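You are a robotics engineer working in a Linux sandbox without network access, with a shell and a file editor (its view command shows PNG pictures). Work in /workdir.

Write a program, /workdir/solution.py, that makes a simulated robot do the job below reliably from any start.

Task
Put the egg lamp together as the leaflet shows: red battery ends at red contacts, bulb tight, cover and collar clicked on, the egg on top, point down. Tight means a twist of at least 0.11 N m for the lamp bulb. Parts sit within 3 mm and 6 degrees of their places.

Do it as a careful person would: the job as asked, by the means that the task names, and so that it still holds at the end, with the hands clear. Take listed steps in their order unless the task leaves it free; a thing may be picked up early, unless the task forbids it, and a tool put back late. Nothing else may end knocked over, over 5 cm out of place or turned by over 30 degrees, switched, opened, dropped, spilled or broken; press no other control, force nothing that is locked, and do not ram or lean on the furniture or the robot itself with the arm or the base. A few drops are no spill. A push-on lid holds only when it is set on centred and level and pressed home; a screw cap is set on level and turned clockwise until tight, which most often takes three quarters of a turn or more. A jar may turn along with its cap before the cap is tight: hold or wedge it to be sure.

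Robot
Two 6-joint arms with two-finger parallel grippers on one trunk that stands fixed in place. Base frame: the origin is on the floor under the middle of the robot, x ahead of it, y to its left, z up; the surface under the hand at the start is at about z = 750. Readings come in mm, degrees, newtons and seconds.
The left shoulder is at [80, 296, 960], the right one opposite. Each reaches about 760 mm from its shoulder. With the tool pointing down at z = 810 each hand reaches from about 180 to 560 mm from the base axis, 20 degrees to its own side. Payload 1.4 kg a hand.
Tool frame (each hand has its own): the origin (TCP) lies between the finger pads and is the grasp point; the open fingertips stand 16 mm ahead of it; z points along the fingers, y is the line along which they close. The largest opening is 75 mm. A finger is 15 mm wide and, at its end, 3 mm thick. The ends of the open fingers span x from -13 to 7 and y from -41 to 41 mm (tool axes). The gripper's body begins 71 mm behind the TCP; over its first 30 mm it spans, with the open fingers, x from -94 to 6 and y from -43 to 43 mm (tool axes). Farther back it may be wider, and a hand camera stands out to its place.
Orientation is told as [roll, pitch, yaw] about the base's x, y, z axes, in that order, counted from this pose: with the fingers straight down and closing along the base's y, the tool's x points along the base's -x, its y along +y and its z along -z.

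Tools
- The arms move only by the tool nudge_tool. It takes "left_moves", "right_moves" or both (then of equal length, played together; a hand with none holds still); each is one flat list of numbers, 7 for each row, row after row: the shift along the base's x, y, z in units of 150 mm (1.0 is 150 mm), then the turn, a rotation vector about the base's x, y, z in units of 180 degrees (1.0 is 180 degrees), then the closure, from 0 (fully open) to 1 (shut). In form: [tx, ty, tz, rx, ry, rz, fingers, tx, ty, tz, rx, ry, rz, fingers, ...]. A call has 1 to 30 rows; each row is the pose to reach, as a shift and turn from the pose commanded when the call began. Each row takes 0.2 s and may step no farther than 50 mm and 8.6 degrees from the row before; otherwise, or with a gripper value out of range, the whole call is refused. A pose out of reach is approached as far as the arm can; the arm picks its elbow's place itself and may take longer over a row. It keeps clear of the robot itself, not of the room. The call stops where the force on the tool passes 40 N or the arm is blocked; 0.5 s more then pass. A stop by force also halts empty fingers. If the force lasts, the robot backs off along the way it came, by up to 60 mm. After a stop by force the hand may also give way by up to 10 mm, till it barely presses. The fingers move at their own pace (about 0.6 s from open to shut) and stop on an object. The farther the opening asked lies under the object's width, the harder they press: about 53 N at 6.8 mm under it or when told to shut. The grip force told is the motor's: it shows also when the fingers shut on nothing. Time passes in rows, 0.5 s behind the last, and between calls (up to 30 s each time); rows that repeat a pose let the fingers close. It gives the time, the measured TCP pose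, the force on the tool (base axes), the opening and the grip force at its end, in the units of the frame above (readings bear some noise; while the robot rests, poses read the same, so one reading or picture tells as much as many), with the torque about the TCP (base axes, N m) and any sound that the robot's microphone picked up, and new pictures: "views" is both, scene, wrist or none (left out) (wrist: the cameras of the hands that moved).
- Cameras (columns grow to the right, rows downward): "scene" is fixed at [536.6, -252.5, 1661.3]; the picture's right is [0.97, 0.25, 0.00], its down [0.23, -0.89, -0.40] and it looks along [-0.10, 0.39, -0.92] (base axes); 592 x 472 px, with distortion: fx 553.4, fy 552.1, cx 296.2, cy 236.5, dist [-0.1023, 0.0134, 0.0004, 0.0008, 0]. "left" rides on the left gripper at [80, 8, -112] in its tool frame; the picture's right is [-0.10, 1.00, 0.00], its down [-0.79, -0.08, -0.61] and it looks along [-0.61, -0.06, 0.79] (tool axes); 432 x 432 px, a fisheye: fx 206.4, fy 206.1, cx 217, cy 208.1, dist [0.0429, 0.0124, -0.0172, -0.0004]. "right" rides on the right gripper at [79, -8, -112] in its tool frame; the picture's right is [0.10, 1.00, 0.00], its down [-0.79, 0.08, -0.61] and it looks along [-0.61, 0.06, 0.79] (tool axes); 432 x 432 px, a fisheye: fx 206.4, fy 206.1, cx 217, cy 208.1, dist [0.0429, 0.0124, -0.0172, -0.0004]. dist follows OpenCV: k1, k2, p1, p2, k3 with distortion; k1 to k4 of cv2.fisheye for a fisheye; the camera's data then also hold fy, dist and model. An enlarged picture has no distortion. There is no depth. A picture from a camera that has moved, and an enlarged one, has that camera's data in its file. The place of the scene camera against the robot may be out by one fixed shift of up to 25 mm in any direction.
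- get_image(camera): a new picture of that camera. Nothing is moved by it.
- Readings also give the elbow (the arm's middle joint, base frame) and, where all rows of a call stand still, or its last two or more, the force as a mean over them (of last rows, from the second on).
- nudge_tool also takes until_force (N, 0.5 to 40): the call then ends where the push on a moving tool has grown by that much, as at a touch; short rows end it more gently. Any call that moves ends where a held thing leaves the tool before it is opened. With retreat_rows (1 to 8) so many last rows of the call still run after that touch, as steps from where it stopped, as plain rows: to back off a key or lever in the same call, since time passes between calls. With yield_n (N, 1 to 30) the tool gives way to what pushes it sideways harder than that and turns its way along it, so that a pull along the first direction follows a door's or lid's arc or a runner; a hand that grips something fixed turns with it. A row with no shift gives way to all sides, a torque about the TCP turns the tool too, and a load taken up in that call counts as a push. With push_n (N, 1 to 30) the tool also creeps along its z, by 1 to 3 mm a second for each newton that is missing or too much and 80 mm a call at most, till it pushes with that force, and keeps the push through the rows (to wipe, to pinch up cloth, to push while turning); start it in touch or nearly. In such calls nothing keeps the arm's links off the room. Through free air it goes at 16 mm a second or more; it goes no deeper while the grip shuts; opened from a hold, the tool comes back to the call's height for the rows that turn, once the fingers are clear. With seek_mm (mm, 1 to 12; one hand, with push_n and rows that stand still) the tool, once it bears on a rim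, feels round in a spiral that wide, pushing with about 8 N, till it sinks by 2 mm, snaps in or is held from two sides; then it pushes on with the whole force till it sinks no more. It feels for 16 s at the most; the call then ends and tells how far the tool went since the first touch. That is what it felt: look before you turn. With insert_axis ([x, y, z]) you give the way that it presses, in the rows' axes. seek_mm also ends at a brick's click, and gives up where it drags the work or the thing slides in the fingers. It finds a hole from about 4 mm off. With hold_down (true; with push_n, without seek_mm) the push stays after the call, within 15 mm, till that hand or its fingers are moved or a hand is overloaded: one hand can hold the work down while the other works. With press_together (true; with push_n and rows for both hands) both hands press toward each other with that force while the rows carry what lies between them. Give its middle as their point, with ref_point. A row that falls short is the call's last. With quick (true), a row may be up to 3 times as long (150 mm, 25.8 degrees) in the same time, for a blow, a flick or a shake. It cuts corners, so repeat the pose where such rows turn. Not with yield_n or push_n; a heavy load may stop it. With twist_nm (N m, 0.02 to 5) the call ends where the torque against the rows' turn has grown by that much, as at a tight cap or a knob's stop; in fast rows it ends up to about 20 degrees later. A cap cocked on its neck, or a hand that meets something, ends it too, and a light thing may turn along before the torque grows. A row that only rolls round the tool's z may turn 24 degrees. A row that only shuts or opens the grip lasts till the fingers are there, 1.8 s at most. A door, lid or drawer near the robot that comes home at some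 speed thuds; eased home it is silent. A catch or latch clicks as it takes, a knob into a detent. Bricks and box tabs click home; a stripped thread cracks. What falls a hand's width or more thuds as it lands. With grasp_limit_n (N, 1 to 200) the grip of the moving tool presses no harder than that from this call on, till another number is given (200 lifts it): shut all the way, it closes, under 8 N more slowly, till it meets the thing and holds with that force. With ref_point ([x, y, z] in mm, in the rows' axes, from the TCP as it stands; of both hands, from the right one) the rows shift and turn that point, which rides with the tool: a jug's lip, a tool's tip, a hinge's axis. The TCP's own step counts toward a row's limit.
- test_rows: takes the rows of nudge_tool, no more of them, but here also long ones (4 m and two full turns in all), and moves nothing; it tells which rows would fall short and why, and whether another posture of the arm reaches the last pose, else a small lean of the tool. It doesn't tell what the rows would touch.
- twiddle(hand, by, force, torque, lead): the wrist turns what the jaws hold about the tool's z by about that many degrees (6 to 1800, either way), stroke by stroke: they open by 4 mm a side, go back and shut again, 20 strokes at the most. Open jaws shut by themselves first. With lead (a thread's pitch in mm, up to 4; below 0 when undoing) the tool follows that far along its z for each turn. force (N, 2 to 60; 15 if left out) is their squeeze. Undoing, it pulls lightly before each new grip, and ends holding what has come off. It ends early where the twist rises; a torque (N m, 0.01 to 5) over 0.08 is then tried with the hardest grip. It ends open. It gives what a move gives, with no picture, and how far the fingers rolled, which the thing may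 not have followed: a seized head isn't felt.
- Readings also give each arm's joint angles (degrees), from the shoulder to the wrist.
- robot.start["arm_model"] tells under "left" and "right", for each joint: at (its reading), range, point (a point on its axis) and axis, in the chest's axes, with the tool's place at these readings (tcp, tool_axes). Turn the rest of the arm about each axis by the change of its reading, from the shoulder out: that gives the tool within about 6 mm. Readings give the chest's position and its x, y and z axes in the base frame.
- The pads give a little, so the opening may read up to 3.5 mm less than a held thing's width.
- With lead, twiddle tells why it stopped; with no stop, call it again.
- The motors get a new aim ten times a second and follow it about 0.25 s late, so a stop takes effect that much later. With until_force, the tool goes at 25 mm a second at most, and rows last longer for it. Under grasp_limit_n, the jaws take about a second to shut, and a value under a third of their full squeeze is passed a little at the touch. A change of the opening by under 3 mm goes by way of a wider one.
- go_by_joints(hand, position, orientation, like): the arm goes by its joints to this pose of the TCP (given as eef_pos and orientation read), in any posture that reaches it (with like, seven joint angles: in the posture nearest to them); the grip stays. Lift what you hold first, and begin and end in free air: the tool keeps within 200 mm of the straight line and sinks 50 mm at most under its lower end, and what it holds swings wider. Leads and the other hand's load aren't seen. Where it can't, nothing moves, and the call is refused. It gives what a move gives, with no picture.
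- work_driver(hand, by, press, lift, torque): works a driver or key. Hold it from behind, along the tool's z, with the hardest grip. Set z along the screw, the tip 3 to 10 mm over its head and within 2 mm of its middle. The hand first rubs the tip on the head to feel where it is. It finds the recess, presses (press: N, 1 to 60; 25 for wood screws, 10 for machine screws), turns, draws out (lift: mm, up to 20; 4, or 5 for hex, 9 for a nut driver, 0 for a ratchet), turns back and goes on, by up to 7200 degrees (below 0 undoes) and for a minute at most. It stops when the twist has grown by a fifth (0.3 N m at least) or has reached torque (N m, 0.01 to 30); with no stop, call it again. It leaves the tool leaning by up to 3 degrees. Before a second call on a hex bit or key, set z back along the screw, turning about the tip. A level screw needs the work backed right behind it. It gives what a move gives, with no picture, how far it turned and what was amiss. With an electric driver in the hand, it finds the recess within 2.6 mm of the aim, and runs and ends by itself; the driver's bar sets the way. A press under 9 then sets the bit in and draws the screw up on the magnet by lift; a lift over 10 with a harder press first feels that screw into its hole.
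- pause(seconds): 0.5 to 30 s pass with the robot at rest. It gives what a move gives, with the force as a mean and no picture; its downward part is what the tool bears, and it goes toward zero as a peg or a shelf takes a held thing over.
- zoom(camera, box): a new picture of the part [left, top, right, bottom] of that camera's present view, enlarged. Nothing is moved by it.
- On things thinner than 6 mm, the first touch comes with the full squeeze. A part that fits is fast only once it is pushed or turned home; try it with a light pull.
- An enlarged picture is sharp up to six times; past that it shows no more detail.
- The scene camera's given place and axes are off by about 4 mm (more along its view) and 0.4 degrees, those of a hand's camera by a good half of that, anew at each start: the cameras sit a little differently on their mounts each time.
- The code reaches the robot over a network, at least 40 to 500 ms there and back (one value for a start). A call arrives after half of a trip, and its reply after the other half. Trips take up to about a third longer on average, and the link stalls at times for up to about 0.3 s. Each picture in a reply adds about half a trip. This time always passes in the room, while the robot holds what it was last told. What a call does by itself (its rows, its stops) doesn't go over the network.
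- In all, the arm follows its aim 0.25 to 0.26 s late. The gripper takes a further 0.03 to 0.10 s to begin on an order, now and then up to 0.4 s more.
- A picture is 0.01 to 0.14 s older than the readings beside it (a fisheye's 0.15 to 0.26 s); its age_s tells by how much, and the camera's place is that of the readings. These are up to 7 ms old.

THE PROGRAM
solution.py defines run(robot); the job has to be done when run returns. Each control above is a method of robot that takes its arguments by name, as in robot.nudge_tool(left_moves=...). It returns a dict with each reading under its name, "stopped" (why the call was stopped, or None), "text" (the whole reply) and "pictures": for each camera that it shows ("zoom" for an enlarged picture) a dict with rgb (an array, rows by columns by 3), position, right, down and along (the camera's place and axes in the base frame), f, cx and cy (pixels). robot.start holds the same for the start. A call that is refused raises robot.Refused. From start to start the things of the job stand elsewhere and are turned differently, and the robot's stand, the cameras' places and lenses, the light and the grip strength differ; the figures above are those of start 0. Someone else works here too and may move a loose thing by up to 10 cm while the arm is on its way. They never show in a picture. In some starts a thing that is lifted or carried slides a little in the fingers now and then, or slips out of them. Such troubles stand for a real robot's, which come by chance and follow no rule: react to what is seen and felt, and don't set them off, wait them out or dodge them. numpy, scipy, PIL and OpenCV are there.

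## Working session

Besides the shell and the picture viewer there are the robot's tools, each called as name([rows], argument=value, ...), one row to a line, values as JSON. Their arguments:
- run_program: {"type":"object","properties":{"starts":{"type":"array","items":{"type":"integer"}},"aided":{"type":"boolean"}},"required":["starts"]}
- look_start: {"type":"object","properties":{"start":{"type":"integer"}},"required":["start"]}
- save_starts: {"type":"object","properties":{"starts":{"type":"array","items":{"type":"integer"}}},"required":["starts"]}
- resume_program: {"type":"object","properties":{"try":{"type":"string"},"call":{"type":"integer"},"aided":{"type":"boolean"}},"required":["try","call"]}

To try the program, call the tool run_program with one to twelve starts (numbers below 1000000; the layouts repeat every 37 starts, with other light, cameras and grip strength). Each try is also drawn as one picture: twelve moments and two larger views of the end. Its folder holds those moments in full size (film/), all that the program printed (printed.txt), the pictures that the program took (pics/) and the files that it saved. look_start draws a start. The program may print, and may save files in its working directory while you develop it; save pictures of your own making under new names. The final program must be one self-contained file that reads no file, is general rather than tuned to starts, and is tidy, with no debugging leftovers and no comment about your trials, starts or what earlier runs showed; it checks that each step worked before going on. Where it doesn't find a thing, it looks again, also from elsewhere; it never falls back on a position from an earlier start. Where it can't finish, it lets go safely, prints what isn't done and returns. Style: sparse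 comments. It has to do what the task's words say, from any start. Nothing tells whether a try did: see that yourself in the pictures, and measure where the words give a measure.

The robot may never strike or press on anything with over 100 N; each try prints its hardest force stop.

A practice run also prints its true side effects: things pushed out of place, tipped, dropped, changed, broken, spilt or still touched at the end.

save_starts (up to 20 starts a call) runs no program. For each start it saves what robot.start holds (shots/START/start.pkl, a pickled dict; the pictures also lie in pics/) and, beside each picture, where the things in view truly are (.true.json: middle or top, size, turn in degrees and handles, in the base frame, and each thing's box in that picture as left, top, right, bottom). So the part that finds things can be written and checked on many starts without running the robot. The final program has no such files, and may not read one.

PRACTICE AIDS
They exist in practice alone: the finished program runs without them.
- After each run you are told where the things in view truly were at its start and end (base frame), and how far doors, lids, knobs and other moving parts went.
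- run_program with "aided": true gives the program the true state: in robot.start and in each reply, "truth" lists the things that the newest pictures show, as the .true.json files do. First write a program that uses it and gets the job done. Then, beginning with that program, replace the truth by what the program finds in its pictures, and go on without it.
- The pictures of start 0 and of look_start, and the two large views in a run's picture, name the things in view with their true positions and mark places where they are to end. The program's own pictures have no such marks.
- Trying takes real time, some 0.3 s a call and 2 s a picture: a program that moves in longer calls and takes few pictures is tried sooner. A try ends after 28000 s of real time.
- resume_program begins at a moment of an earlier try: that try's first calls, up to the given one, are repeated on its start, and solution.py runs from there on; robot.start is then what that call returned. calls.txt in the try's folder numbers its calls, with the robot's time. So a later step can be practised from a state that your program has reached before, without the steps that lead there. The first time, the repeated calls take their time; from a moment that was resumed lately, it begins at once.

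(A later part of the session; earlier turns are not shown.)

```bash
cd /workdir; cat src/g_see.py; cat src/f_world.py
```

```text
# ---------------------------------------------------------------- looking

AHEAD = np.array([450, 0, TABLE])


def levelled(T):
    return pose([T[0, 3], T[1, 3], TABLE], rz(yaw_of(T)))


def heading(hand, point):
    d = point - shoulder(hand)
    return math.degrees(math.atan2(d[1], d[0]))


def span(hand, points):
    return np.linalg.norm((points - shoulder(hand))[..., :2], axis=-1)


class Watcher:
    """Keeps track of where the things and the hands truly are."""

    def __init__(self, robot):
        self.robot, self.belief = robot, Belief()
        self.scene, self.left, self.right = SceneCamera(robot), Arm(robot, "left"), Arm(robot, "right")
        self.board, self.base, self.scale = Thing("board"), Thing("base"), Thing("scale")
        self.parts = [Thing(n) for n in ("collar", "battery", "battery", "lens", "cover", "chimney", "egg", "bulb")]
        self.mounted, self.fixed = {}, []
        self.redness = {1: 0.0, -1: 0.0}
        self.table_edge = None
        self.belief.reset(self.scene, spread(10, 0.4))
        for arm in (self.left, self.right):
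            self.belief.reset(arm, Arm.UNKNOWN)

    def others(self, *but):
        return [t for t in [self.board, self.base, self.scale] + self.parts if t.T is not None and t not in but]

    def loose(self):
        return [part for part in self.parts if part not in self.mounted]

    def gap(self, points, *ignored):
        """The least distance from the points to the table and the things, up to 30 mm."""
        least = min(30.0, points[:, 2].min() - TABLE)
        for thing in self.others(*ignored):
            local = apply(inv(thing.T), points)
            local = local[thing.shape.bounds.distance(local) < least]
            if len(local):
                least = min(least, thing.shape.distance(local).min())
        return least

    def looks_of(self, thing):
        """The shape to seek for a thing, and the screens that may hide it."""
        own = self.fixed if thing is self.base else []
        shape = Assembly([(thing.shape, pose())] + [(part.shape, self.mounted[part]) for part in own])
        return shape, [(t.shape, t.T) for t in self.others(thing, *own)]

    def ground(self, middle, reach, step):
        """A lattice of places on the table and the board."""
        P = lattice([middle[0], middle[1], TABLE], reach, step)
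        if self.board.T is not None:
            inset = ([125, 155] - abs(apply(inv(self.board.T), P)[:, :2])).min(1)
            P[:, 2] += BOARD_TOP * ramp(inset, -20, 5)
        return P

    def put(self, thing, T, doubt):
        thing.T = T
        self.belief.reset(thing, doubt)

    def carry_mounted(self):
        for part, place in self.mounted.items():
            part.T = self.base.T @ place

    def read_contacts(self, view):
        """Gather, for each battery bay, how much redder its +x contact looks than the other."""
        for bay in self.redness:
            tabs = [[(BAY_X + end * 27.8, bay * BAY_Y + y, z) for y in (-3, 3) for z in (36, 44)] for end in (1, -1)]
            red = sample(colour(view, "red"), view.project(apply(self.base.T, tabs)))[..., 0].mean(1)
            self.redness[bay] += red[0] - red[1]

    def fade_play(self, arm):
        """An arm's play is new once it has moved some way."""
        d = difference(arm.T, arm.last_seen_from)
        share = math.exp(-(norm(d[:3]) + 3 * norm(d[3:]) + 3) / 150)
        arm.last_seen_from = arm.T
        first = self.belief.slots[arm].start + 9
        self.belief.blend(slice(first, first + 6), share, (1 - share ** 2) * Arm.PLAY)
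        arm.errors[9:] *= share

    def sight(self, eye, view, thing, guesses=()):
        """Find the thing about where it is expected in that view and learn from it."""
        doubt = self.belief.relative(thing, eye)[1]
        reach = 3 * math.sqrt(np.linalg.eigvalsh(doubt[:3, :3]).max())
        step = max(reach / 8, 2.5 / view.scale(thing.T[:3, 3]))
        leans = product(*([0] if sd < 3.5 else [-1.5 * sd, 0, 1.5 * sd] for sd in np.sqrt(doubt.diagonal()[3:])))
        slants = [(rot(lean) @ thing.T[:3, :3], 0) for lean in leans]
        shape, screens = self.looks_of(thing)
        guesses = guesses or likely_poses([view], shape, slants, lattice(thing.T[:3, 3], reach, step), step, 3)
        fit = best_fit([view], shape, guesses + [thing.T], doubt, min(2 * step, 6), screens, thing.T, 0.88)
        if fit.score < 0.5 or difference(fit.T, thing.T) @ np.linalg.solve(doubt, difference(fit.T, thing.T)) > 36:
            return False
        self.belief.update(thing, eye, fit)
        eye.place(view)
        if thing is self.base and not self.mounted:
            self.read_contacts(view)
        if thing in self.mounted:
            self.mounted[thing] = inv(self.base.T) @ thing.T
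        self.carry_mounted()
        return True

    def hiding_places(self, thing, middle, reach, mistaken):
        """Where the thing may have come to rest, except for the places where something was mistaken for it."""
        places = self.ground(middle, reach, thing.kind.step)
        for point in mistaken:
            places = places[np.linalg.norm((places - point)[:, :2], axis=1) > 20]
        if thing in self.parts:
            places = places[apply(inv(self.table_edge), places)[:, 1] > -40]
            places = places[np.minimum(span("left", places), span("right", places)) < 650]
            over_base = apply(inv(self.base.T), places)[:, :2]
            places[(abs(over_base) < (85, 57.5)).all(1), 2] = TABLE + PLATE
            if self.loose() == [thing]:
                places[np.linalg.norm(over_base - SOCKET[:2], axis=1) < 12, 2] = TABLE + EGG_SEAT
        for other in self.others(thing, self.board, self.base, *self.mounted):
            places = places[other.shape.bounds.distance(apply(inv(other.T), places + 12 * UP)) > -5]
        return places

    def search(self, thing, views, middle, reach, enough=0.7, mistaken=()):
        """Seek the thing within `reach` of a place, in each way that it can rest; returns how well it matches."""
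        kind, best = thing.kind, Fit(0.0, None, None)
        places = self.hiding_places(thing, middle, reach, mistaken)
        if not len(places):
            return 0.0
        shape, screens = self.looks_of(thing)
        for guess in (T for rest in kind.rests for T in likely_poses(views, shape, rest, places, kind.step, 6)):
            fit = refine(views, shape, guess, thing.doubt(10, 10) + spread(3, 0.3), kind.step, screens)
            rests = thing not in self.parts or abs(self.gap(apply(fit.T, thing.shape.skin), thing)) < 6
            best = fit if rests and fit.score > max(best.score, 0.48) else best
            if best.score > enough:
                break
        if best.score:
            self.put(thing, levelled(best.T) if kind.lean < 0.1 else best.T, thing.doubt(3, 4))
            self.carry_mounted()
        return best.score

    def find_board(self, eye, view):
        """The board fixes the frame in which everything else is placed."""
        kind, lean = self.board.kind, 0.4 if eye is self.scene else 4
        guesses = likely_poses([view], kind.shape, kind.rests[0], self.ground(AHEAD, 450, kind.step), kind.step, 12)
        fit = best_fit([view], kind.shape, guesses, spread(15, (lean, lean, 10)), kind.step)
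        if fit.score > 0.55:
            self.put(self.board, levelled(fit.T), spread(0.02, 0.01))
            if eye is self.scene:
                eye.T = self.board.T @ inv(fit.T) @ eye.T
                self.sight(eye, eye.place(view), self.board)
        return fit.score > 0.55

    def find_table_edge(self, views):
        """The table's edge runs somewhere in front of the board."""
        line = Shape([], [[(-150, 0, 0), (400, 0, 0)]], 12.0)
        places = apply(self.board.T, np.outer(np.arange(150, 350, 4), [0, -1, 0]))
        slants = [(self.board.T[:3, :3] @ rz(a), 0) for a in np.arange(-30, 31, 1.5)]
        guesses = likely_poses(views, line, slants, places, 4, 4)
        fit = best_fit(views, line, guesses, spread((5, 5, 1), (0.1, 0.1, 2)), 4)
        self.table_edge = fit.T if fit.score > 0.35 else self.board.T @ pose((0, -165, 0))

    def align_fingers(self, arm, views):
        """Correct where the camera sits on the hand, from the fingers' edges."""
        for view in views:
            view.T, view.screens = arm.given_mount, []
        shape = finger_edges(75)
        places = np.concatenate([lattice(UP * z, 10, 1) for z in range(-8, 9, 2)])
        guesses = likely_poses(views, shape, upright(0), places, 1, 4)
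        fit = best_fit(views, shape, guesses, spread(4, 0.05), 1.5, expected=pose())
        if fit.score > 0.45:
            arm.mount = inv(fit.T) @ arm.given_mount
        return fit.score > 0.45

    def register(self, arm, view):
        """Learn the arm's errors from the board, even where they are still large."""
        arm.place(view)
        self.fade_play(arm)
        arm.place(view)
        (shape, screens), T = self.looks_of(self.board), self.board.T
        slants = [(rot([a, b, c]) @ T[:3, :3], 0) for a in (-6, 0, 6) for b in (-6, 0, 6) for c in range(-9, 10, 3)]
        places = np.concatenate([lattice(T[:3, 3] + unit(T[:3, 3] - view.T[:3, 3]) * d, 80, 6) for d in (-24, 0, 24)])
        guesses = likely_poses([view], shape, slants, places, 6, 6) + [T]
        fit = best_fit([view], shape, guesses, spread(30, 5), 8, screens)
        return fit.score > 0.5 and self.sight(arm, view, self.board, [fit.T])

    def look(self, arm, thing, view=None):
        """Measure the thing afresh with the hand's camera; False if it is not about where it was."""
        self.fade_play(arm)
        if thing in self.mounted:
            self.belief.reset(thing, spread(4, 4))
        else:
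            self.belief.blend(self.belief.slots[thing], 1.0, thing.doubt(2.5, 1.5))
        return self.sight(arm, arm.place(view) if view else arm.zoom(thing.skin()), thing)

    def look_at_load(self, arm, view=None):
        """Measure how the thing lies in the fingers; False if it can't be made out."""
        thing = arm.load
        view = arm.place(view) if view else arm.zoom(apply(arm.T @ arm.grasp, thing.shape.skin))
        R = arm.T[:3, :3]
        doubt = spread((3, 0.7, 3), (2, 8, 2), R)
        screens = self.looks_of(thing)[1]
        fit = refine([view], thing.shape, thing.T, spread((3, 0.7, 3), 2, R), 2.0, screens)
        if fit.score < 0.75:
            slants = [(rot(R[:, 1] * a) @ thing.T[:3, :3], 0) for a in range(-24, 25, 4)]
            places = thing.T[:3, 3] + lattice((0, 0, 0), 14, 1) @ R[:, [0, 2, 1]].T
            guesses = likely_poses([view], thing.shape, slants, places, 1, 5)
            other = best_fit([view], thing.shape, guesses, doubt, 1.5, screens, thing.T)
            fit = other if other.score > fit.score else fit
        if fit.score > 0.45:
            arm.grasp, thing.T = inv(arm.T) @ fit.T, fit.T
        return fit.score > 0.45


# ---------------------------------------------------------------- what is believed about things, cameras and arms

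class Trouble(Exception):
    """A step went wrong in a way that another attempt may mend."""

    lost = []


class Lost(Trouble):
    def __init__(self, thing):
        super().__init__("the %s is not to be found" % thing.name)
        self.lost = [thing]


def carry(point, pivot):
    """How a small shift and turn about `pivot` move a pose at `point`."""
    A = np.eye(6)
    A[:3, 3:] = np.cross(np.eye(3), point - pivot).T * math.pi / 180
    return A


class Belief:
    """One Kalman filter over the things' poses and the errors of the arms and the scene camera."""

    FIT_ERROR = spread(0.25, 0.2)

    def __init__(self):
        self.slots, self.P = {}, np.zeros((0, 0))

    def blend(self, slot, share, doubt):
        """Keep a share of what is known about a slot and add new doubt."""
        self.P[slot] *= share
        self.P[:, slot] *= share
        self.P[slot, slot] += doubt

    def reset(self, member, doubt):
        if member not in self.slots:
            self.slots[member] = slice(len(self.P), len(self.P) + len(doubt))
            self.P = linalg.block_diag(self.P, doubt)
        self.blend(self.slots[member], 0.0, doubt)

    def relative(self, thing, eye):
        """How the state bears on the thing's pose as that eye sees it, and how unsure that pose is."""
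        J = np.zeros((6, len(self.P)))
        J[:, self.slots[thing]] = np.eye(6)
        J[:, self.slots[eye]] = -eye.lever(thing.T[:3, 3])
        return J, J @ self.P @ J.T + self.FIT_ERROR

    def update(self, thing, eye, fit):
        J, doubt = self.relative(thing, eye)
        K = np.linalg.solve(doubt, J @ self.P).T
        self.P -= K @ (doubt - np.linalg.inv(np.linalg.inv(doubt) + fit.information)) @ K.T
        self.P = (self.P + self.P.T) / 2
        seen = inv(eye.camera()) @ fit.T
        for _ in range(3 if norm(difference(fit.T, thing.T)) > 5 else 1):
            step = K @ difference(eye.camera() @ seen, thing.T)
            for member, slot in self.slots.items():
                member.absorb(step[slot])


class Thing:
    def __init__(self, name):
        self.name, self.kind, self.shape = name, KINDS[name], KINDS[name].shape
        self.T, self.taken_from = None, []

    def absorb(self, step):
        if self.T is not None:
            self.T = stepped(self.T, step)

    def doubt(self, shift, turn):
        lean = min(self.kind.lean, turn)
        return spread((shift, shift, min(shift, 3 * self.kind.lean)), (lean, lean, turn))

    def skin(self):
        return apply(self.T, self.shape.skin)


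class Eye:
    """A camera whose pictures are given the pose that it is believed to have."""

    def __init__(self, robot, name):
        self.robot, self.name = robot, name
        self.lens = View(robot.start["pictures"][name])

    def snap(self):
        return self.place(View(self.robot.get_image(camera=self.name)["pictures"][self.name]))

    def zoom(self, points):
        self.lens.T = self.camera()
        u = np.clip(self.lens.project(points), 0, self.lens.size)
        half = int(np.clip(np.ptp(u, axis=0).max() / 2 + 12, 38, 135))
        x, y = np.clip((u.min(0) + u.max(0)) / 2, half, self.lens.size - half).astype(int).tolist()
        reply = self.robot.zoom(camera=self.name, box=[x - half, y - half, x + half, y + half])
        return self.place(View(reply["pictures"]["zoom"]))


class SceneCamera(Eye):
    def __init__(self, robot):
        super().__init__(robot, "scene")
        self.T = self.lens.T

    def camera(self):
        return self.T

    def absorb(self, step):
        self.T = stepped(self.T, step)

    def lever(self, point):
        return carry(point, self.T[:3, 3])

    def place(self, view):
        view.T = self.T
        return view


class Arm(Eye):
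    """An arm driven by true tool poses; `errors` holds its joint offsets, its shift and its present play."""

    PLAY = spread(1.2, 0.25)
    UNKNOWN = linalg.block_diag(np.diag(np.array([2.0, 4, 5, 5, 3, 4, 25, 25, 25]) ** 2), PLAY)

    def __init__(self, robot, name):
        super().__init__(robot, name)
        self.errors = np.zeros(15)
        self.load, self.grip, self.grasp, self.opening = None, None, None, 75.0
        self.heard = ""
        self.note(robot.start)
        self.command = self.reading
        self.given_mount = inv(self.reading) @ self.lens.T
        self.mount = self.given_mount
        self.last_seen_from = self.T

    def note(self, reply):
        R = Rotation.from_euler("xyz", reply[self.name + "_orientation"], degrees=True).as_matrix()
        self.reading = pose(reply[self.name + "_eef_pos"], R @ FINGERS_DOWN)
        self.width = reply[self.name + "_width"]
        self.heard += reply["text"].partition("heard:")[2].partition("\n")[0]
        return reply

    def true(self, reading):
        T = forward(self.name, inverse(self.name, reading) + self.errors[:6])
        return stepped(shifted(T, self.errors[6:9]), self.errors[9:])

    def joints_for(self, T):
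        return inverse(self.name, shifted(stepped(T, -self.errors[9:]), -self.errors[6:9])) - self.errors[:6]

    def room(self, T):
        """About the degrees left to the nearest joint limit, or the mm left to the robot's body."""
        q = self.joints_for(T)
        room = min(((q - JOINT_MIN) * (1, 1, 2, 1, 1, 1)).min(), (JOINT_MAX - q).min())
        if T[0, 3] < 370:
            room = min(room, TRUNK.distance(apply(T, hand_shape(45, True).skin[::5]) - self.errors[6:9]).min())
        return room

    @property
    def T(self):
        return self.true(self.reading)

    @property
    def aim(self):
        return self.true(self.command)

    def camera(self):
        return self.T @ self.mount

    def absorb(self, step):
        self.errors += step

    def lever(self, point):
        points, axes, T = chain(self.name, inverse(self.name, self.reading) + self.errors[:6])
        point = point - self.errors[6:9]
        joints = np.c_[np.cross(axes, point - points) * math.pi / 180, axes].T
        return np.c_[joints, np.eye(6)[:, :3], carry(point, T[:3, 3])]

    def place(self, view):
        self.reading = view.given @ inv(self.given_mount)
        view.T = self.camera()
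        view.screens = [(hand_shape(round(self.width)), self.T)]
        if self.load:
            self.load.T = self.T @ self.grasp
        return view

    def reading_for(self, q):
        """The pose for these joints, drawn in where the elbow would be too straight."""
        q = q + max(0.0, JOINT_MIN[2] - 8 - q[2]) * np.array([0, -0.5, 1, -0.5, 0, 0])
        return forward(self.name, np.clip(q, JOINT_MIN - (0, 0, 8, 0, 0, 0), JOINT_MAX))

    def play(self, readings, rest=0, may_stop=False, **options):
        """Send poses, as the motors are to read them, then `rest` rows that stand still."""
        todo = list(readings) + readings[-1:] * rest
        while todo:
            now, todo = todo[:30], todo[30:]
            rows = [np.r_[difference(T, self.command) / np.repeat([150, 180], 3), 1 - self.opening / 75] for T in now]
            try:
                reply = self.note(self.robot.nudge_tool(**{self.name + "_moves": np.ravel(rows).tolist()}, **options))
            except self.robot.Refused as refusal:
                raise Trouble(str(refusal))
            short = "out of reach" in reply["text"]
            self.command = self.reading if reply["stopped"] or short else now[-1]
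            if short:
                raise Trouble("the %s arm falls short" % self.name)
            if reply["stopped"] and not may_stop:
                raise Trouble(reply["stopped"])
            if reply["stopped"]:
                break
        return reply

    def slide(self, *way, step=8.0, **options):
        """Move the tool along straight lines, `step` mm to a row."""
        poses = [self.aim]
        for B in way:
            A = poses[-1]
            d = difference(B, A)
            n = 1 + int(max(norm(d[:3]) / step, norm(d[3:]) / min(0.6 * step, 7)))
            poses += [between(A, B, (i + 1) / n) for i in range(n)]
        return self.play([self.reading_for(self.joints_for(T)) for T in poses[1:]], **options)

    def swing(self, A, B, step):
        """Readings along the straight way in joint space between two tool poses, eased at both ends."""
        a, b = self.joints_for(A), self.joints_for(B)
        probes = [forward(self.name, q) for q in np.linspace(a, b, 7)]
        d = np.array([difference(Q, P) for P, Q in zip(probes, probes[1:])]) * 6
        shift, turn = np.linalg.norm(d.reshape(-1, 2, 3), axis=2).max(0)
        n = max(shift / step, turn / min(0.5 * step, 7.5))
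        pace = np.convolve(np.ones(1 + int(n)), np.ones(1 if n < 0.3 else 3))
        return [self.reading_for(a + t * (b - a)) for t in np.cumsum(pace) / pace.sum()]

    def realign(self):
        """After a stop the commanded pose is not known well: in free air, set it anew."""
        angles = Rotation.from_matrix(self.reading[:3, :3] @ FINGERS_DOWN).as_euler("xyz", degrees=True)
        posture = np.insert(inverse(self.name, self.reading), 2, 0)
        self.command = self.reading
        try:
            self.note(self.robot.go_by_joints(hand=self.name, position=self.command[:3, 3].tolist(),
                                              orientation=angles.tolist(), like=posture.tolist()))
        except self.robot.Refused:
            pass

    def relax(self):
        """Take the strain out of the arm by aiming at where it is."""
        strain = norm(difference(self.command, self.reading))
        if strain > 2:
            self.play([between(self.command, self.reading, t) for t in np.linspace(0, 1, 4 + int(strain / 8))[1:]], 1)

    def holding(self):
        return max(0.8, self.grip.width - 6) < self.width

    def open(self, width):
        self.load, self.opening = None, min(width, 75.0)
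        self.play([self.command], 2)

    def close(self, force):
        self.opening = 0.0
        self.play([self.command], 3, grasp_limit_n=force)
```

```bash
cd /workdir; cat src/h_plan.py src/j_hands.py src/k_base.py
```

```text
# ---------------------------------------------------------------- planning grips and ways

# `point` of the thing comes to lie at `pad` of the tool, with the fingertips no lower than `floor`.
Grip = namedtuple("Grip", "width point pad floor force spins cost", defaults=(range(0, 360, 10), 0))
GRIPS = {
    "battery": [Grip(26, (0, 0, 0), (-0.5, 0, 10), -99, 30)],
    "cover": [Grip(11.6, (0, 0, 18), (-2, 0, 8), 10.5, 200, (90, 270)),
              Grip(40.6, (0, 0, 18), (-2, 0, 8), 10.5, 200, (0, 180))],
    "bulb": [Grip(30, (0, 0, 9), (0, 0, 6), -99, 25), Grip(30, (0, 0, 11), (0, 0, 12), -99, 25, cost=3)],
    "chimney": [Grip(54, (0, 0, 24), (-3, 0, 5), -99, 30)],
    "lens": [Grip(47, (0, 0, 6), (-1, 0, 11.5), 1.5, 25)],
    "collar": [Grip(56, (0, 0, 3), (-2, 0, 8), -7, 25)],
    "egg": [Grip(45, (0, 0, 3), (-3, 0, 6), -99, 10), Grip(45, (0, 0, 3), (-1, 0, 11), -99, 10, cost=3)],
}
BOSS_GRIP = Grip(47, SOCKET + 36 * UP, (-1, 0, 10), PLATE + 3, 200)
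TAB_GRIPS = [Grip(width, (BAY_X + x, y, 45), (-0.5, 0, 10), 38, 200, [a + half for a in spins for half in (0, 180)])
             for width, spins in ((14, range(-30, 31, 10)), (2, (80, 90, 100)))
             for x in (-27.8, 27.8) for y in (-BAY_Y, BAY_Y)]
HANDLE_GRIPS = [Grip(11.6, (BAY_X, 0, 72), (-2, 0, 8), 66, 200, (90, 270))]
RISE = {"battery": 30, "cover": 32, "bulb": 20, "chimney": 27, "lens": 19, "collar": 19, "egg": 20, "base": 0}

Stand = namedtuple("Stand", "cost hold opening")
Transfer = namedtuple("Transfer", "cost arm grip pick")


def hold_pose(grip, lean, spin):
    """The tool's pose in the frame of the thing that it holds."""
    R = rz(spin) @ ry(-lean) @ FINGERS_DOWN
    p = grip.point - R @ grip.pad
    lowest = p[2] + min(R[2] @ corner for corner in ((6, 0, 16), (-7, 0, 16), (-28, 0, -11)))
    return pose(p + UP * max(0.0, grip.floor - lowest), R)


def backed(T, by):
    return shifted(T, -by * T[:3, 2])


def stand_off(thing, hold):
    """How far the tool must draw back for its fingertips to be clear of the thing."""
    skin = apply(inv(hold), thing.shape.skin)
    return 24 - skin[(abs(skin[:, 0]) < 20) & (abs(skin[:, 1]) < 45), 2].min(initial=0)


def tilt_of(tool):
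    return math.degrees(math.acos(np.clip(-tool[2, 2], -1, 1)))


def transfer(here, there):
    """The best way to carry a thing in one grip, given the ways to hold it at both ends."""
    ways = [way._replace(cost=way.cost + there[key].cost) for key, way in here.items() if key in there]
    return min(ways, key=lambda way: way.cost, default=Transfer(math.inf, None, None, None))


class Planner(Watcher):
    """Chooses grips and free ways among the things."""

    def best_stand(self, arm, thing, T, grip, holds):
        """The best of the holds for taking or leaving the thing at pose T, if any is feasible."""
        ranked, least = [], -3 if thing is arm.load else 3
        for hold in holds:
            tool = T @ hold
            if tilt_of(tool) < 85 and arm.room(tool) > least:
                away = [tool, shifted(tool, RISE[thing.name] * UP), backed(tool, stand_off(thing, hold))]
                room = min(arm.room(P) for P in away)
                slope = math.degrees(math.asin(tool[2, 1]))
                cost = ((tilt_of(tool) - 10) / 18) ** 2 + (slope / 15) ** 2 + (max(0, 25 - room) / 15) ** 2
                cost += grip.cost + (arm.joints_for(tool)[5] / 120) ** 2 + 0.6 * max(0, 8 - room)
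                if room > least:
                    ranked.append((cost, hold, away[-1]))
        best = Stand(25.0, None, None)
        for cost, hold, drawn in sorted(ranked, key=lambda r: r[0]):
            if cost >= best.cost:
                break
            tool = T @ hold
            for opening in (min(75, round(grip.width + 18)), round(grip.width + 7)):
                skin = hand_shape(opening, True).skin
                swept = np.concatenate([apply(P, skin) for P in (tool, between(tool, drawn, 0.3), drawn)])
                gap = self.gap(swept, thing)
                total = cost + (max(0, 8 - min(gap, opening - grip.width - 2)) / 4) ** 2
                if gap > 1.5 and total < best.cost:
                    if thing is arm.load or thing.shape.distance(apply(hold, skin)).min() > 2:
                        best = Stand(total, hold, opening)
        return best if best.hold is not None else None

    def ways_to_hold(self, thing, T):
        """The feasible ways to hold the thing at pose T, by arm, grip and lean."""
        ways = {}
        for arm, grip, lean in product((self.right, self.left), GRIPS[thing.name], range(-130, 131, 10)):
            stand = self.best_stand(arm, thing, T, grip, [hold_pose(grip, lean, spin) for spin in grip.spins])
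            if stand:
                ways[arm, grip, lean] = Transfer(stand.cost, arm, grip, stand)
        return ways

    def raised(self, arm, T, level):
        """The tool lifted to a level, and drawn in or tipped where it doesn't reach so high."""
        T = shifted(T, UP * max(0.0, level - T[2, 3]))
        out = rz(heading(arm.name, T[:3, 3]))
        for _ in range(30):
            q = arm.joints_for(T)
            if q[2] < JOINT_MIN[2]:
                T = shifted(T, -8 * out[:, 0])
            elif abs(q[3]) > JOINT_MAX[3]:
                T = stepped(T, np.r_[0, 0, 0, -2 * np.sign(q[3]) * out[:, 1]])
        return T

    def skin_of(self, arm):
        """Points on the hand and on what it holds, in the tool's frame."""
        skin = hand_shape(round(max(arm.width, arm.opening)), True).skin
        return np.r_[skin, apply(arm.grasp, arm.load.shape.skin)] if arm.load else skin

    def free_way(self, arm, goal, step):
        """Readings along the lowest way to the goal that keeps clear of everything."""
        skin = self.skin_of(arm)
        ends = [(T, self.gap(apply(T, skin), arm.load)) for T in (arm.aim, goal)]

        def clear(P):
            needed = min([20] + [gap - 1.5 + 0.2 * norm(P[:2, 3] - T[:2, 3]) for T, gap in ends])
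            return self.gap(apply(P, skin), arm.load) >= needed

        for level in np.arange(min(arm.aim[2, 3], goal[2, 3]) - 1, max(goal[2, 3], 1020), 15):
            corners = [arm.aim, self.raised(arm, arm.aim, level), self.raised(arm, goal, level), goal]
            legs = list(zip(corners, corners[1:]))
            if all(clear(arm.true(P)) for A, B in legs for P in arm.swing(A, B, 12)):
                break
        swings = [arm.swing(A, B, step) for A, B in legs]
        return [reading for leg in swings for reading in leg + leg[-1:] * (len(leg) > 1)]

    def travel(self, arm, goal, rest=3):
        return arm.play(self.free_way(arm, goal, 22 if arm.load else 38), rest)

    def viewpoint(self, arm, target, distance, spin=0, tilt=0):
        """A high tool pose whose camera sees the target above the fingers."""
        for tilt in range(tilt, 70, 3):
            R = rz(heading(arm.name, target)) @ ry(-tilt) @ rz(spin) @ FINGERS_DOWN
            T = pose(target - distance * R @ unit([-0.2, 0, 1]) - R @ arm.mount[:3, 3], R)
            T[2, 3] = max(T[2, 3], TABLE + 165)
            while self.gap(apply(T, hand_shape(75, True).skin), arm.load) < 30:
                T[2, 3] += 20
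            if arm.room(T) > 4:
                break
        return self.raised(arm, T, TABLE)


# ---------------------------------------------------------------- handling things

FINGERTIP = np.array([5.0, 0, 16])


def spins_of(thing):
    """The turns about its own axis that leave the thing looking the same."""
    return (0, 180) if thing.name == "cover" else range(0, 360, 5)


def lip_missing(view, chimney):
    """The chimney's ends differ only by the lip inside its top."""
    P, tangent = outline(view, chimney.shape, chimney.T)
    lip = np.hypot(P[:, 0], P[:, 1]) < 20
    return lip.sum() > 20 and edge_offsets(view, *normals(view, chimney.T, P[lip], tangent[lip]), 1.5)[1].mean() < 0.3


def clicked(arm):
    return "snap" in arm.heard or "click" in arm.heard


class Handler(Surveyor):
    """Takes, sets down, presses and turns things."""

    def take(self, arm, thing, grip, stand):
        """Close the fingers on the thing, following it by sight."""
        self.use(arm)
        planned, back = thing.T, stand_off(thing, stand.hold)
        arm.opening = stand.opening
        self.travel(arm, backed(thing.T @ stand.hold, back))
        view = arm.zoom(thing.skin())
        if not self.look(arm, thing, view):
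            raise Lost(thing)
        if thing.name == "chimney" and lip_missing(view, thing):
            thing.T = thing.T @ pose(R=ry(180))
        T, moved = thing.T @ stand.hold, difference(thing.T, planned)
        if norm(moved[:3]) > 8 or norm(moved[3:]) > 10 or arm.room(T) < -4:
            raise Trouble("the %s does not lie as expected" % thing.name)
        arm.slide(*[backed(T, back - 3)] * 2, T, step=5, rest=3)
        if norm(arm.T[:3, 3] - T[:3, 3]) > 7:
            raise Trouble("the fingers do not get round the %s" % thing.name)
        if self.look(arm, thing) and norm((thing.T @ stand.hold - T)[:3, 3]) > 1:
            arm.slide(thing.T @ stand.hold, step=3, rest=2)
        grasp = inv(arm.T) @ thing.T
        arm.close(grip.force)
        arm.grip = grip
        if not arm.holding() or arm.width > grip.width + 4:
            raise Trouble("the fingers missed the %s" % thing.name)
        arm.load, arm.grasp = thing, shifted(grasp, (0, -apply(grasp, grip.point)[1], 0))

    def release(self, arm, opening):
        thing, hold = arm.load, inv(arm.grasp)
        arm.relax()
        self.put(thing, arm.T @ arm.grasp, thing.doubt(1, 2))
        arm.open(opening)
        arm.slide(backed(arm.aim, stand_off(thing, hold)), step=5, rest=2)

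    def pick(self, thing, way):
        arm = way.arm
        self.take(arm, thing, way.grip, way.pick)
        self.mounted.pop(thing, None)
        thing.taken_from.append(thing.T)
        arm.slide(shifted(arm.aim, RISE[thing.name] * UP), step=6, rest=2)
        self.check_load(arm)

    def check_load(self, arm, view=None):
        if not arm.holding():
            raise Lost(arm.load)
        if not self.look_at_load(arm, view) and view:
            self.look_at_load(arm)

    def leaving_stand(self, arm, goal):
        holds = [pose(R=rz(a)) @ inv(arm.grasp) for a in spins_of(arm.load)]
        return self.best_stand(arm, arm.load, goal, arm.grip, holds)

    def set_down(self, arm, support, place, stand, rise):
        """Lower the held thing by sight to a place in the support's frame."""
        thing, place = arm.load, place @ stand.hold @ arm.grasp

        def tool(height):
            return shifted(support.T @ place, height * UP) @ inv(arm.grasp)

        def measure():
            view = arm.zoom(np.r_[apply(arm.T @ arm.grasp, thing.shape.skin), support.skin()])
            self.check_load(arm, view)
            if not self.look(arm, support, view) and support is self.base:
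                raise Lost(support)

        self.travel(arm, tool(rise + 4))
        for _ in range(2):
            for height in (rise - 3, rise - 5):
                measure()
                arm.slide(tool(height), step=4, rest=3)
            if self.sink(arm, tool(rise - 15), 4) and self.sink(arm, tool(-2), 6):
                return
            arm.slide(tool(rise + 4), step=5, rest=3)
        raise Trouble("the %s does not go into its place" % thing.name)

    def sink(self, arm, goal, within):
        """Lower the tool to the goal; where a rim holds it up, rub lightly round in a widening spiral."""
        way = [goal]
        for first in range(0, 1350, 150):
            arm.slide(*way, step=3, rest=1)
            short = arm.T[2, 3] - goal[2, 3]
            if short < within:
                return True
            arc = [shifted(goal, (2 + a / 400) * rz(a)[:, 0]) for a in range(first, first + 180, 30)]
            way = [shifted(T, (short - 1.5) * UP) for T in arc] + arc[-1:]
        return False

    def click_home(self, arm):
        """Press down, harder and harder, until a catch is heard."""
        start = arm.aim
        for depth in (4, 9, 15, 22):
            if clicked(arm):
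                break
            arm.slide(shifted(start, -depth * UP), step=2, rest=1)
        return clicked(arm)

    def press(self, arm, part, top, opening):
        """Press a part home on both sides of its middle, with the fingertips under the wrist."""
        self.use(arm)
        R = rz(heading(arm.name, part.T[:3, 3])) @ ry(-11) @ FINGERS_DOWN

        def tool(height):
            return pose(part.T[:3, 3] + (top + height) * UP - R @ FINGERTIP, R)

        arm.opening = opening
        self.travel(arm, tool(30))
        if not self.inspect(arm, part):
            raise Lost(part)
        arm.slide(tool(26), tool(0), step=5, rest=2)
        arm.heard = ""
        heard = self.click_home(arm)
        arm.slide(tool(30), step=6, rest=3)
        return heard

    def longest_stroke(self, arm, bulb):
        """The hold on the bulb that allows the longest clockwise turn, and that turn."""
        def feasible(T):
            skin = apply(T, hand_shape(48, True).skin)
            return min(arm.room(T), arm.room(backed(T, 45))) > 8 and self.gap(skin, bulb) > 6

        options = []
        for lean in range(0, 31, 5):
            holds = [hold_pose(GRIPS["bulb"][0], lean, -a) for a in range(0, 360, 5)]
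            free = [feasible(bulb.T @ hold) for hold in holds]
            for i, hold in enumerate(holds):
                options.append((5 * (free[i:] + free[:i] + [False]).index(False) - 5, lean, hold))
        sweep, _, hold = max(options, key=lambda option: option[0] - 2 * option[1])
        if sweep < 60:
            raise Trouble("the bulb is out of reach")
        return Stand(0, hold, 48), sweep

    def screw(self, arm, bulb):
        """Turn the bulb clockwise, stroke by stroke, until it has twice held against the twist."""
        turned = 0
        while turned < 1500:
            self.mounted[bulb] = pose(SOCKET + UP * self.mounted[bulb][2, 3])
            self.carry_mounted()
            stand, sweep = self.longest_stroke(arm, bulb)
            self.take(arm, bulb, GRIPS["bulb"][0], stand)
            tight = self.turn(arm, sweep - 20, 0.15) and self.turn(arm, 25, 0.25)
            turned += sweep - 20
            self.release(arm, stand.opening)
            arm.realign()
            if not self.inspect(arm, bulb):
                raise Lost(bulb)
            if tight:
                return
        raise Trouble("the bulb does not come tight")

    def turn(self, arm, by, twist):
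        """Turn the held bulb down its thread; True if the twist stopped it."""
        axis, start = pose((arm.aim @ arm.grasp)[:3, 3]), arm.aim
        way = [axis @ pose(-UP * a / 90, rz(-a)) @ inv(axis) @ start for a in np.linspace(0, by, 2 + by // 7)[1:]]
        return "torque" in (arm.slide(*way, step=12, may_stop=True, twist_nm=twist)["stopped"] or "")


# ---------------------------------------------------------------- bringing the base within reach

def leading(checks):
    """How many of the checks pass before the first one fails."""
    return sum(1 for _ in takewhile(bool, checks))


class Mover(Handler):
    """Slides the base over the table to where the right hand can work on it."""

    def obstacles(self, things):
        """Points, as complex numbers, that the sliding base must keep clear of."""
        points = [P[P[:, 2] < TABLE + 45] for P in (t.skin() for t in things)]
        points += [P + 18 * unit((P - t.T[:3, 3]) * (1, 1, 0)) for P, t in zip(points, things) if t in self.parts]
        points.append(apply(self.table_edge, np.outer(np.arange(-200, 600, 10), [1, 0, 0]) - (0, 8, 0)))
        return np.unique((np.concatenate(points)[:, :2] / 4).round() @ [4, 4j])

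    def base_gaps(self, sockets, yaws, obstacles):
        """How far the base would be from the obstacles, with its socket at each of these places."""
        at = sockets[:, :2] @ [1, 1j]
        near = obstacles[abs(obstacles - at.mean()) < 360]
        local = (near - at[:, None]) * np.exp(-1j * np.radians(yaws))[..., None] + SOCKET[0]
        x, y = abs(local.real) - 85, abs(local.imag) - 57.5
        gaps = (np.hypot(np.maximum(x, 0), np.maximum(y, 0)) + np.minimum(np.maximum(x, y), 0)).min(1)
        return np.minimum(gaps, apply(inv(self.table_edge), sockets)[:, 1] - 40)

    def base_cost(self, sockets, yaw):
        bays = sockets + rz(yaw)[:, 0] * (BAY_X - SOCKET[0])
        return ((np.maximum(span("right", sockets) - 435, 0) / 32) ** 2
                + (np.maximum(span("right", bays) - 450, 0) / 40) ** 2)

    def base_way(self, things):
        """A way among these things that brings the base within easy reach, and what its end costs."""
        start, yaw, obstacles = apply(self.base.T, SOCKET), yaw_of(self.base.T), self.obstacles(things)
        places = lattice(apply(self.board.T, (230, -130, 0)), 170, 10)
        goals = []
        for turn in range(-180, 181, 15):
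            gaps = self.base_gaps(places, np.array(yaw + turn), obstacles)
            costs = self.base_cost(places, yaw + turn) + abs(turn) / 60 + span("left", places) / 100
            costs -= np.minimum(gaps, 30) / 12
            goals += [(c, turn, p) for c, p in zip(costs[gaps > 12], places[gaps > 12])]
        first = self.base_gaps(start[None], np.array(yaw), obstacles)[0]
        t = np.linspace(0, 1, 21)
        for cost, turn, goal in sorted(goals, key=lambda g: g[0])[:150:3]:
            ways = []
            for via in lattice((start + goal) / 2, 60, 30):
                for delay, early, late in ((0, 0.4, 1), (0.3, 0, 1), (1, 0.25, 0.75), (2, 0, 0.5)):
                    P = np.outer((1 - t) ** 2, start) + np.outer(2 * t * (1 - t), via) + np.outer(t * t, goal)
                    yaws = yaw + turn * ramp(t, early, late)
                    spare = (self.base_gaps(P, yaws, obstacles) - np.minimum(first - 1 + 20 * t, 6))[1:].min()
                    ways.append((min(spare, 6) - norm(via - (start + goal) / 2) / 60 - delay, spare, P, yaws))
            _, spare, P, yaws = max(ways, key=lambda w: w[0])
            if spare > 0:
                return cost, [pose(p, rz(a)) @ pose(-SOCKET) for p, a in zip(P, yaws)]
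        return math.inf, None

    def base_grips(self):
        """What the base can be held by as it stands, the best hold first."""
        on = [part.name for part in self.mounted]
        return [BOSS_GRIP] * ("bulb" not in on) + HANDLE_GRIPS * (len(self.fixed) > 2) + TAB_GRIPS * (not on)

    def drag_base(self, way, grips, most_lean):
        """Slide the base as far along the way as one grip allows; False if no grip reaches it."""
        def reached(i, tool):
            return min(arm.room(backed(tool, 25)), arm.room(tool)) >= min(4 + i, 10)

        def clear(i, tool, opening):
            return self.gap(apply(tool, hand_shape(opening, True).skin), base, *self.mounted) >= min(1 + i, 8)

        arm, base, options = self.right, self.base, []
        for grip in grips:
            for hold in (hold_pose(grip, lean, spin) for lean in range(0, most_lean + 1, 5) for spin in grip.spins):
                count = leading(reached(i, T @ hold) for i, T in enumerate(way))
                stand = count > len(way) / 4 and self.best_stand(arm, base, base.T, grip, [hold])
                if stand:
                    options.append((stand.cost + 8 * (1 - count / len(way)), grip, stand, count))
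        for _, grip, stand, count in sorted(options, key=lambda o: o[0]):
            count = leading(clear(i, T @ stand.hold, stand.opening) for i, T in enumerate(way[:count]))
            if count > len(way) / 4:
                self.take(arm, base, grip, stand)
                arm.slide(*[T @ stand.hold for T in way[1:count]], step=10, rest=2)
                self.release(arm, stand.opening)
                if not self.search(base, [arm.snap()], base.T[:3, 3], 50):
                    raise Lost(base)
                return True
        return False

    def tow_base(self):
        """Pull a far base a little way in by whatever part of it is nearest."""
        start, obstacles = apply(self.base.T, SOCKET), self.obstacles(self.others(self.base, *self.mounted))
        inward, steps = heading("right", self.base.T[:3, 3]) + 180, np.arange(0, 81, 10)

        def merit(a):
            sockets = start + np.outer(steps, rz(inward + a)[:, 0])
            return min(20, self.base_gaps(sockets, np.array(yaw_of(self.base.T)), obstacles)[2:].min()) - abs(a) / 8

        pull = rz(inward + max(range(-50, 51, 10), key=merit))[:, 0]
        if not self.drag_base([shifted(self.base.T, pull * d) for d in steps], self.base_grips(), 55):
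            raise Trouble("the base is out of reach")
```

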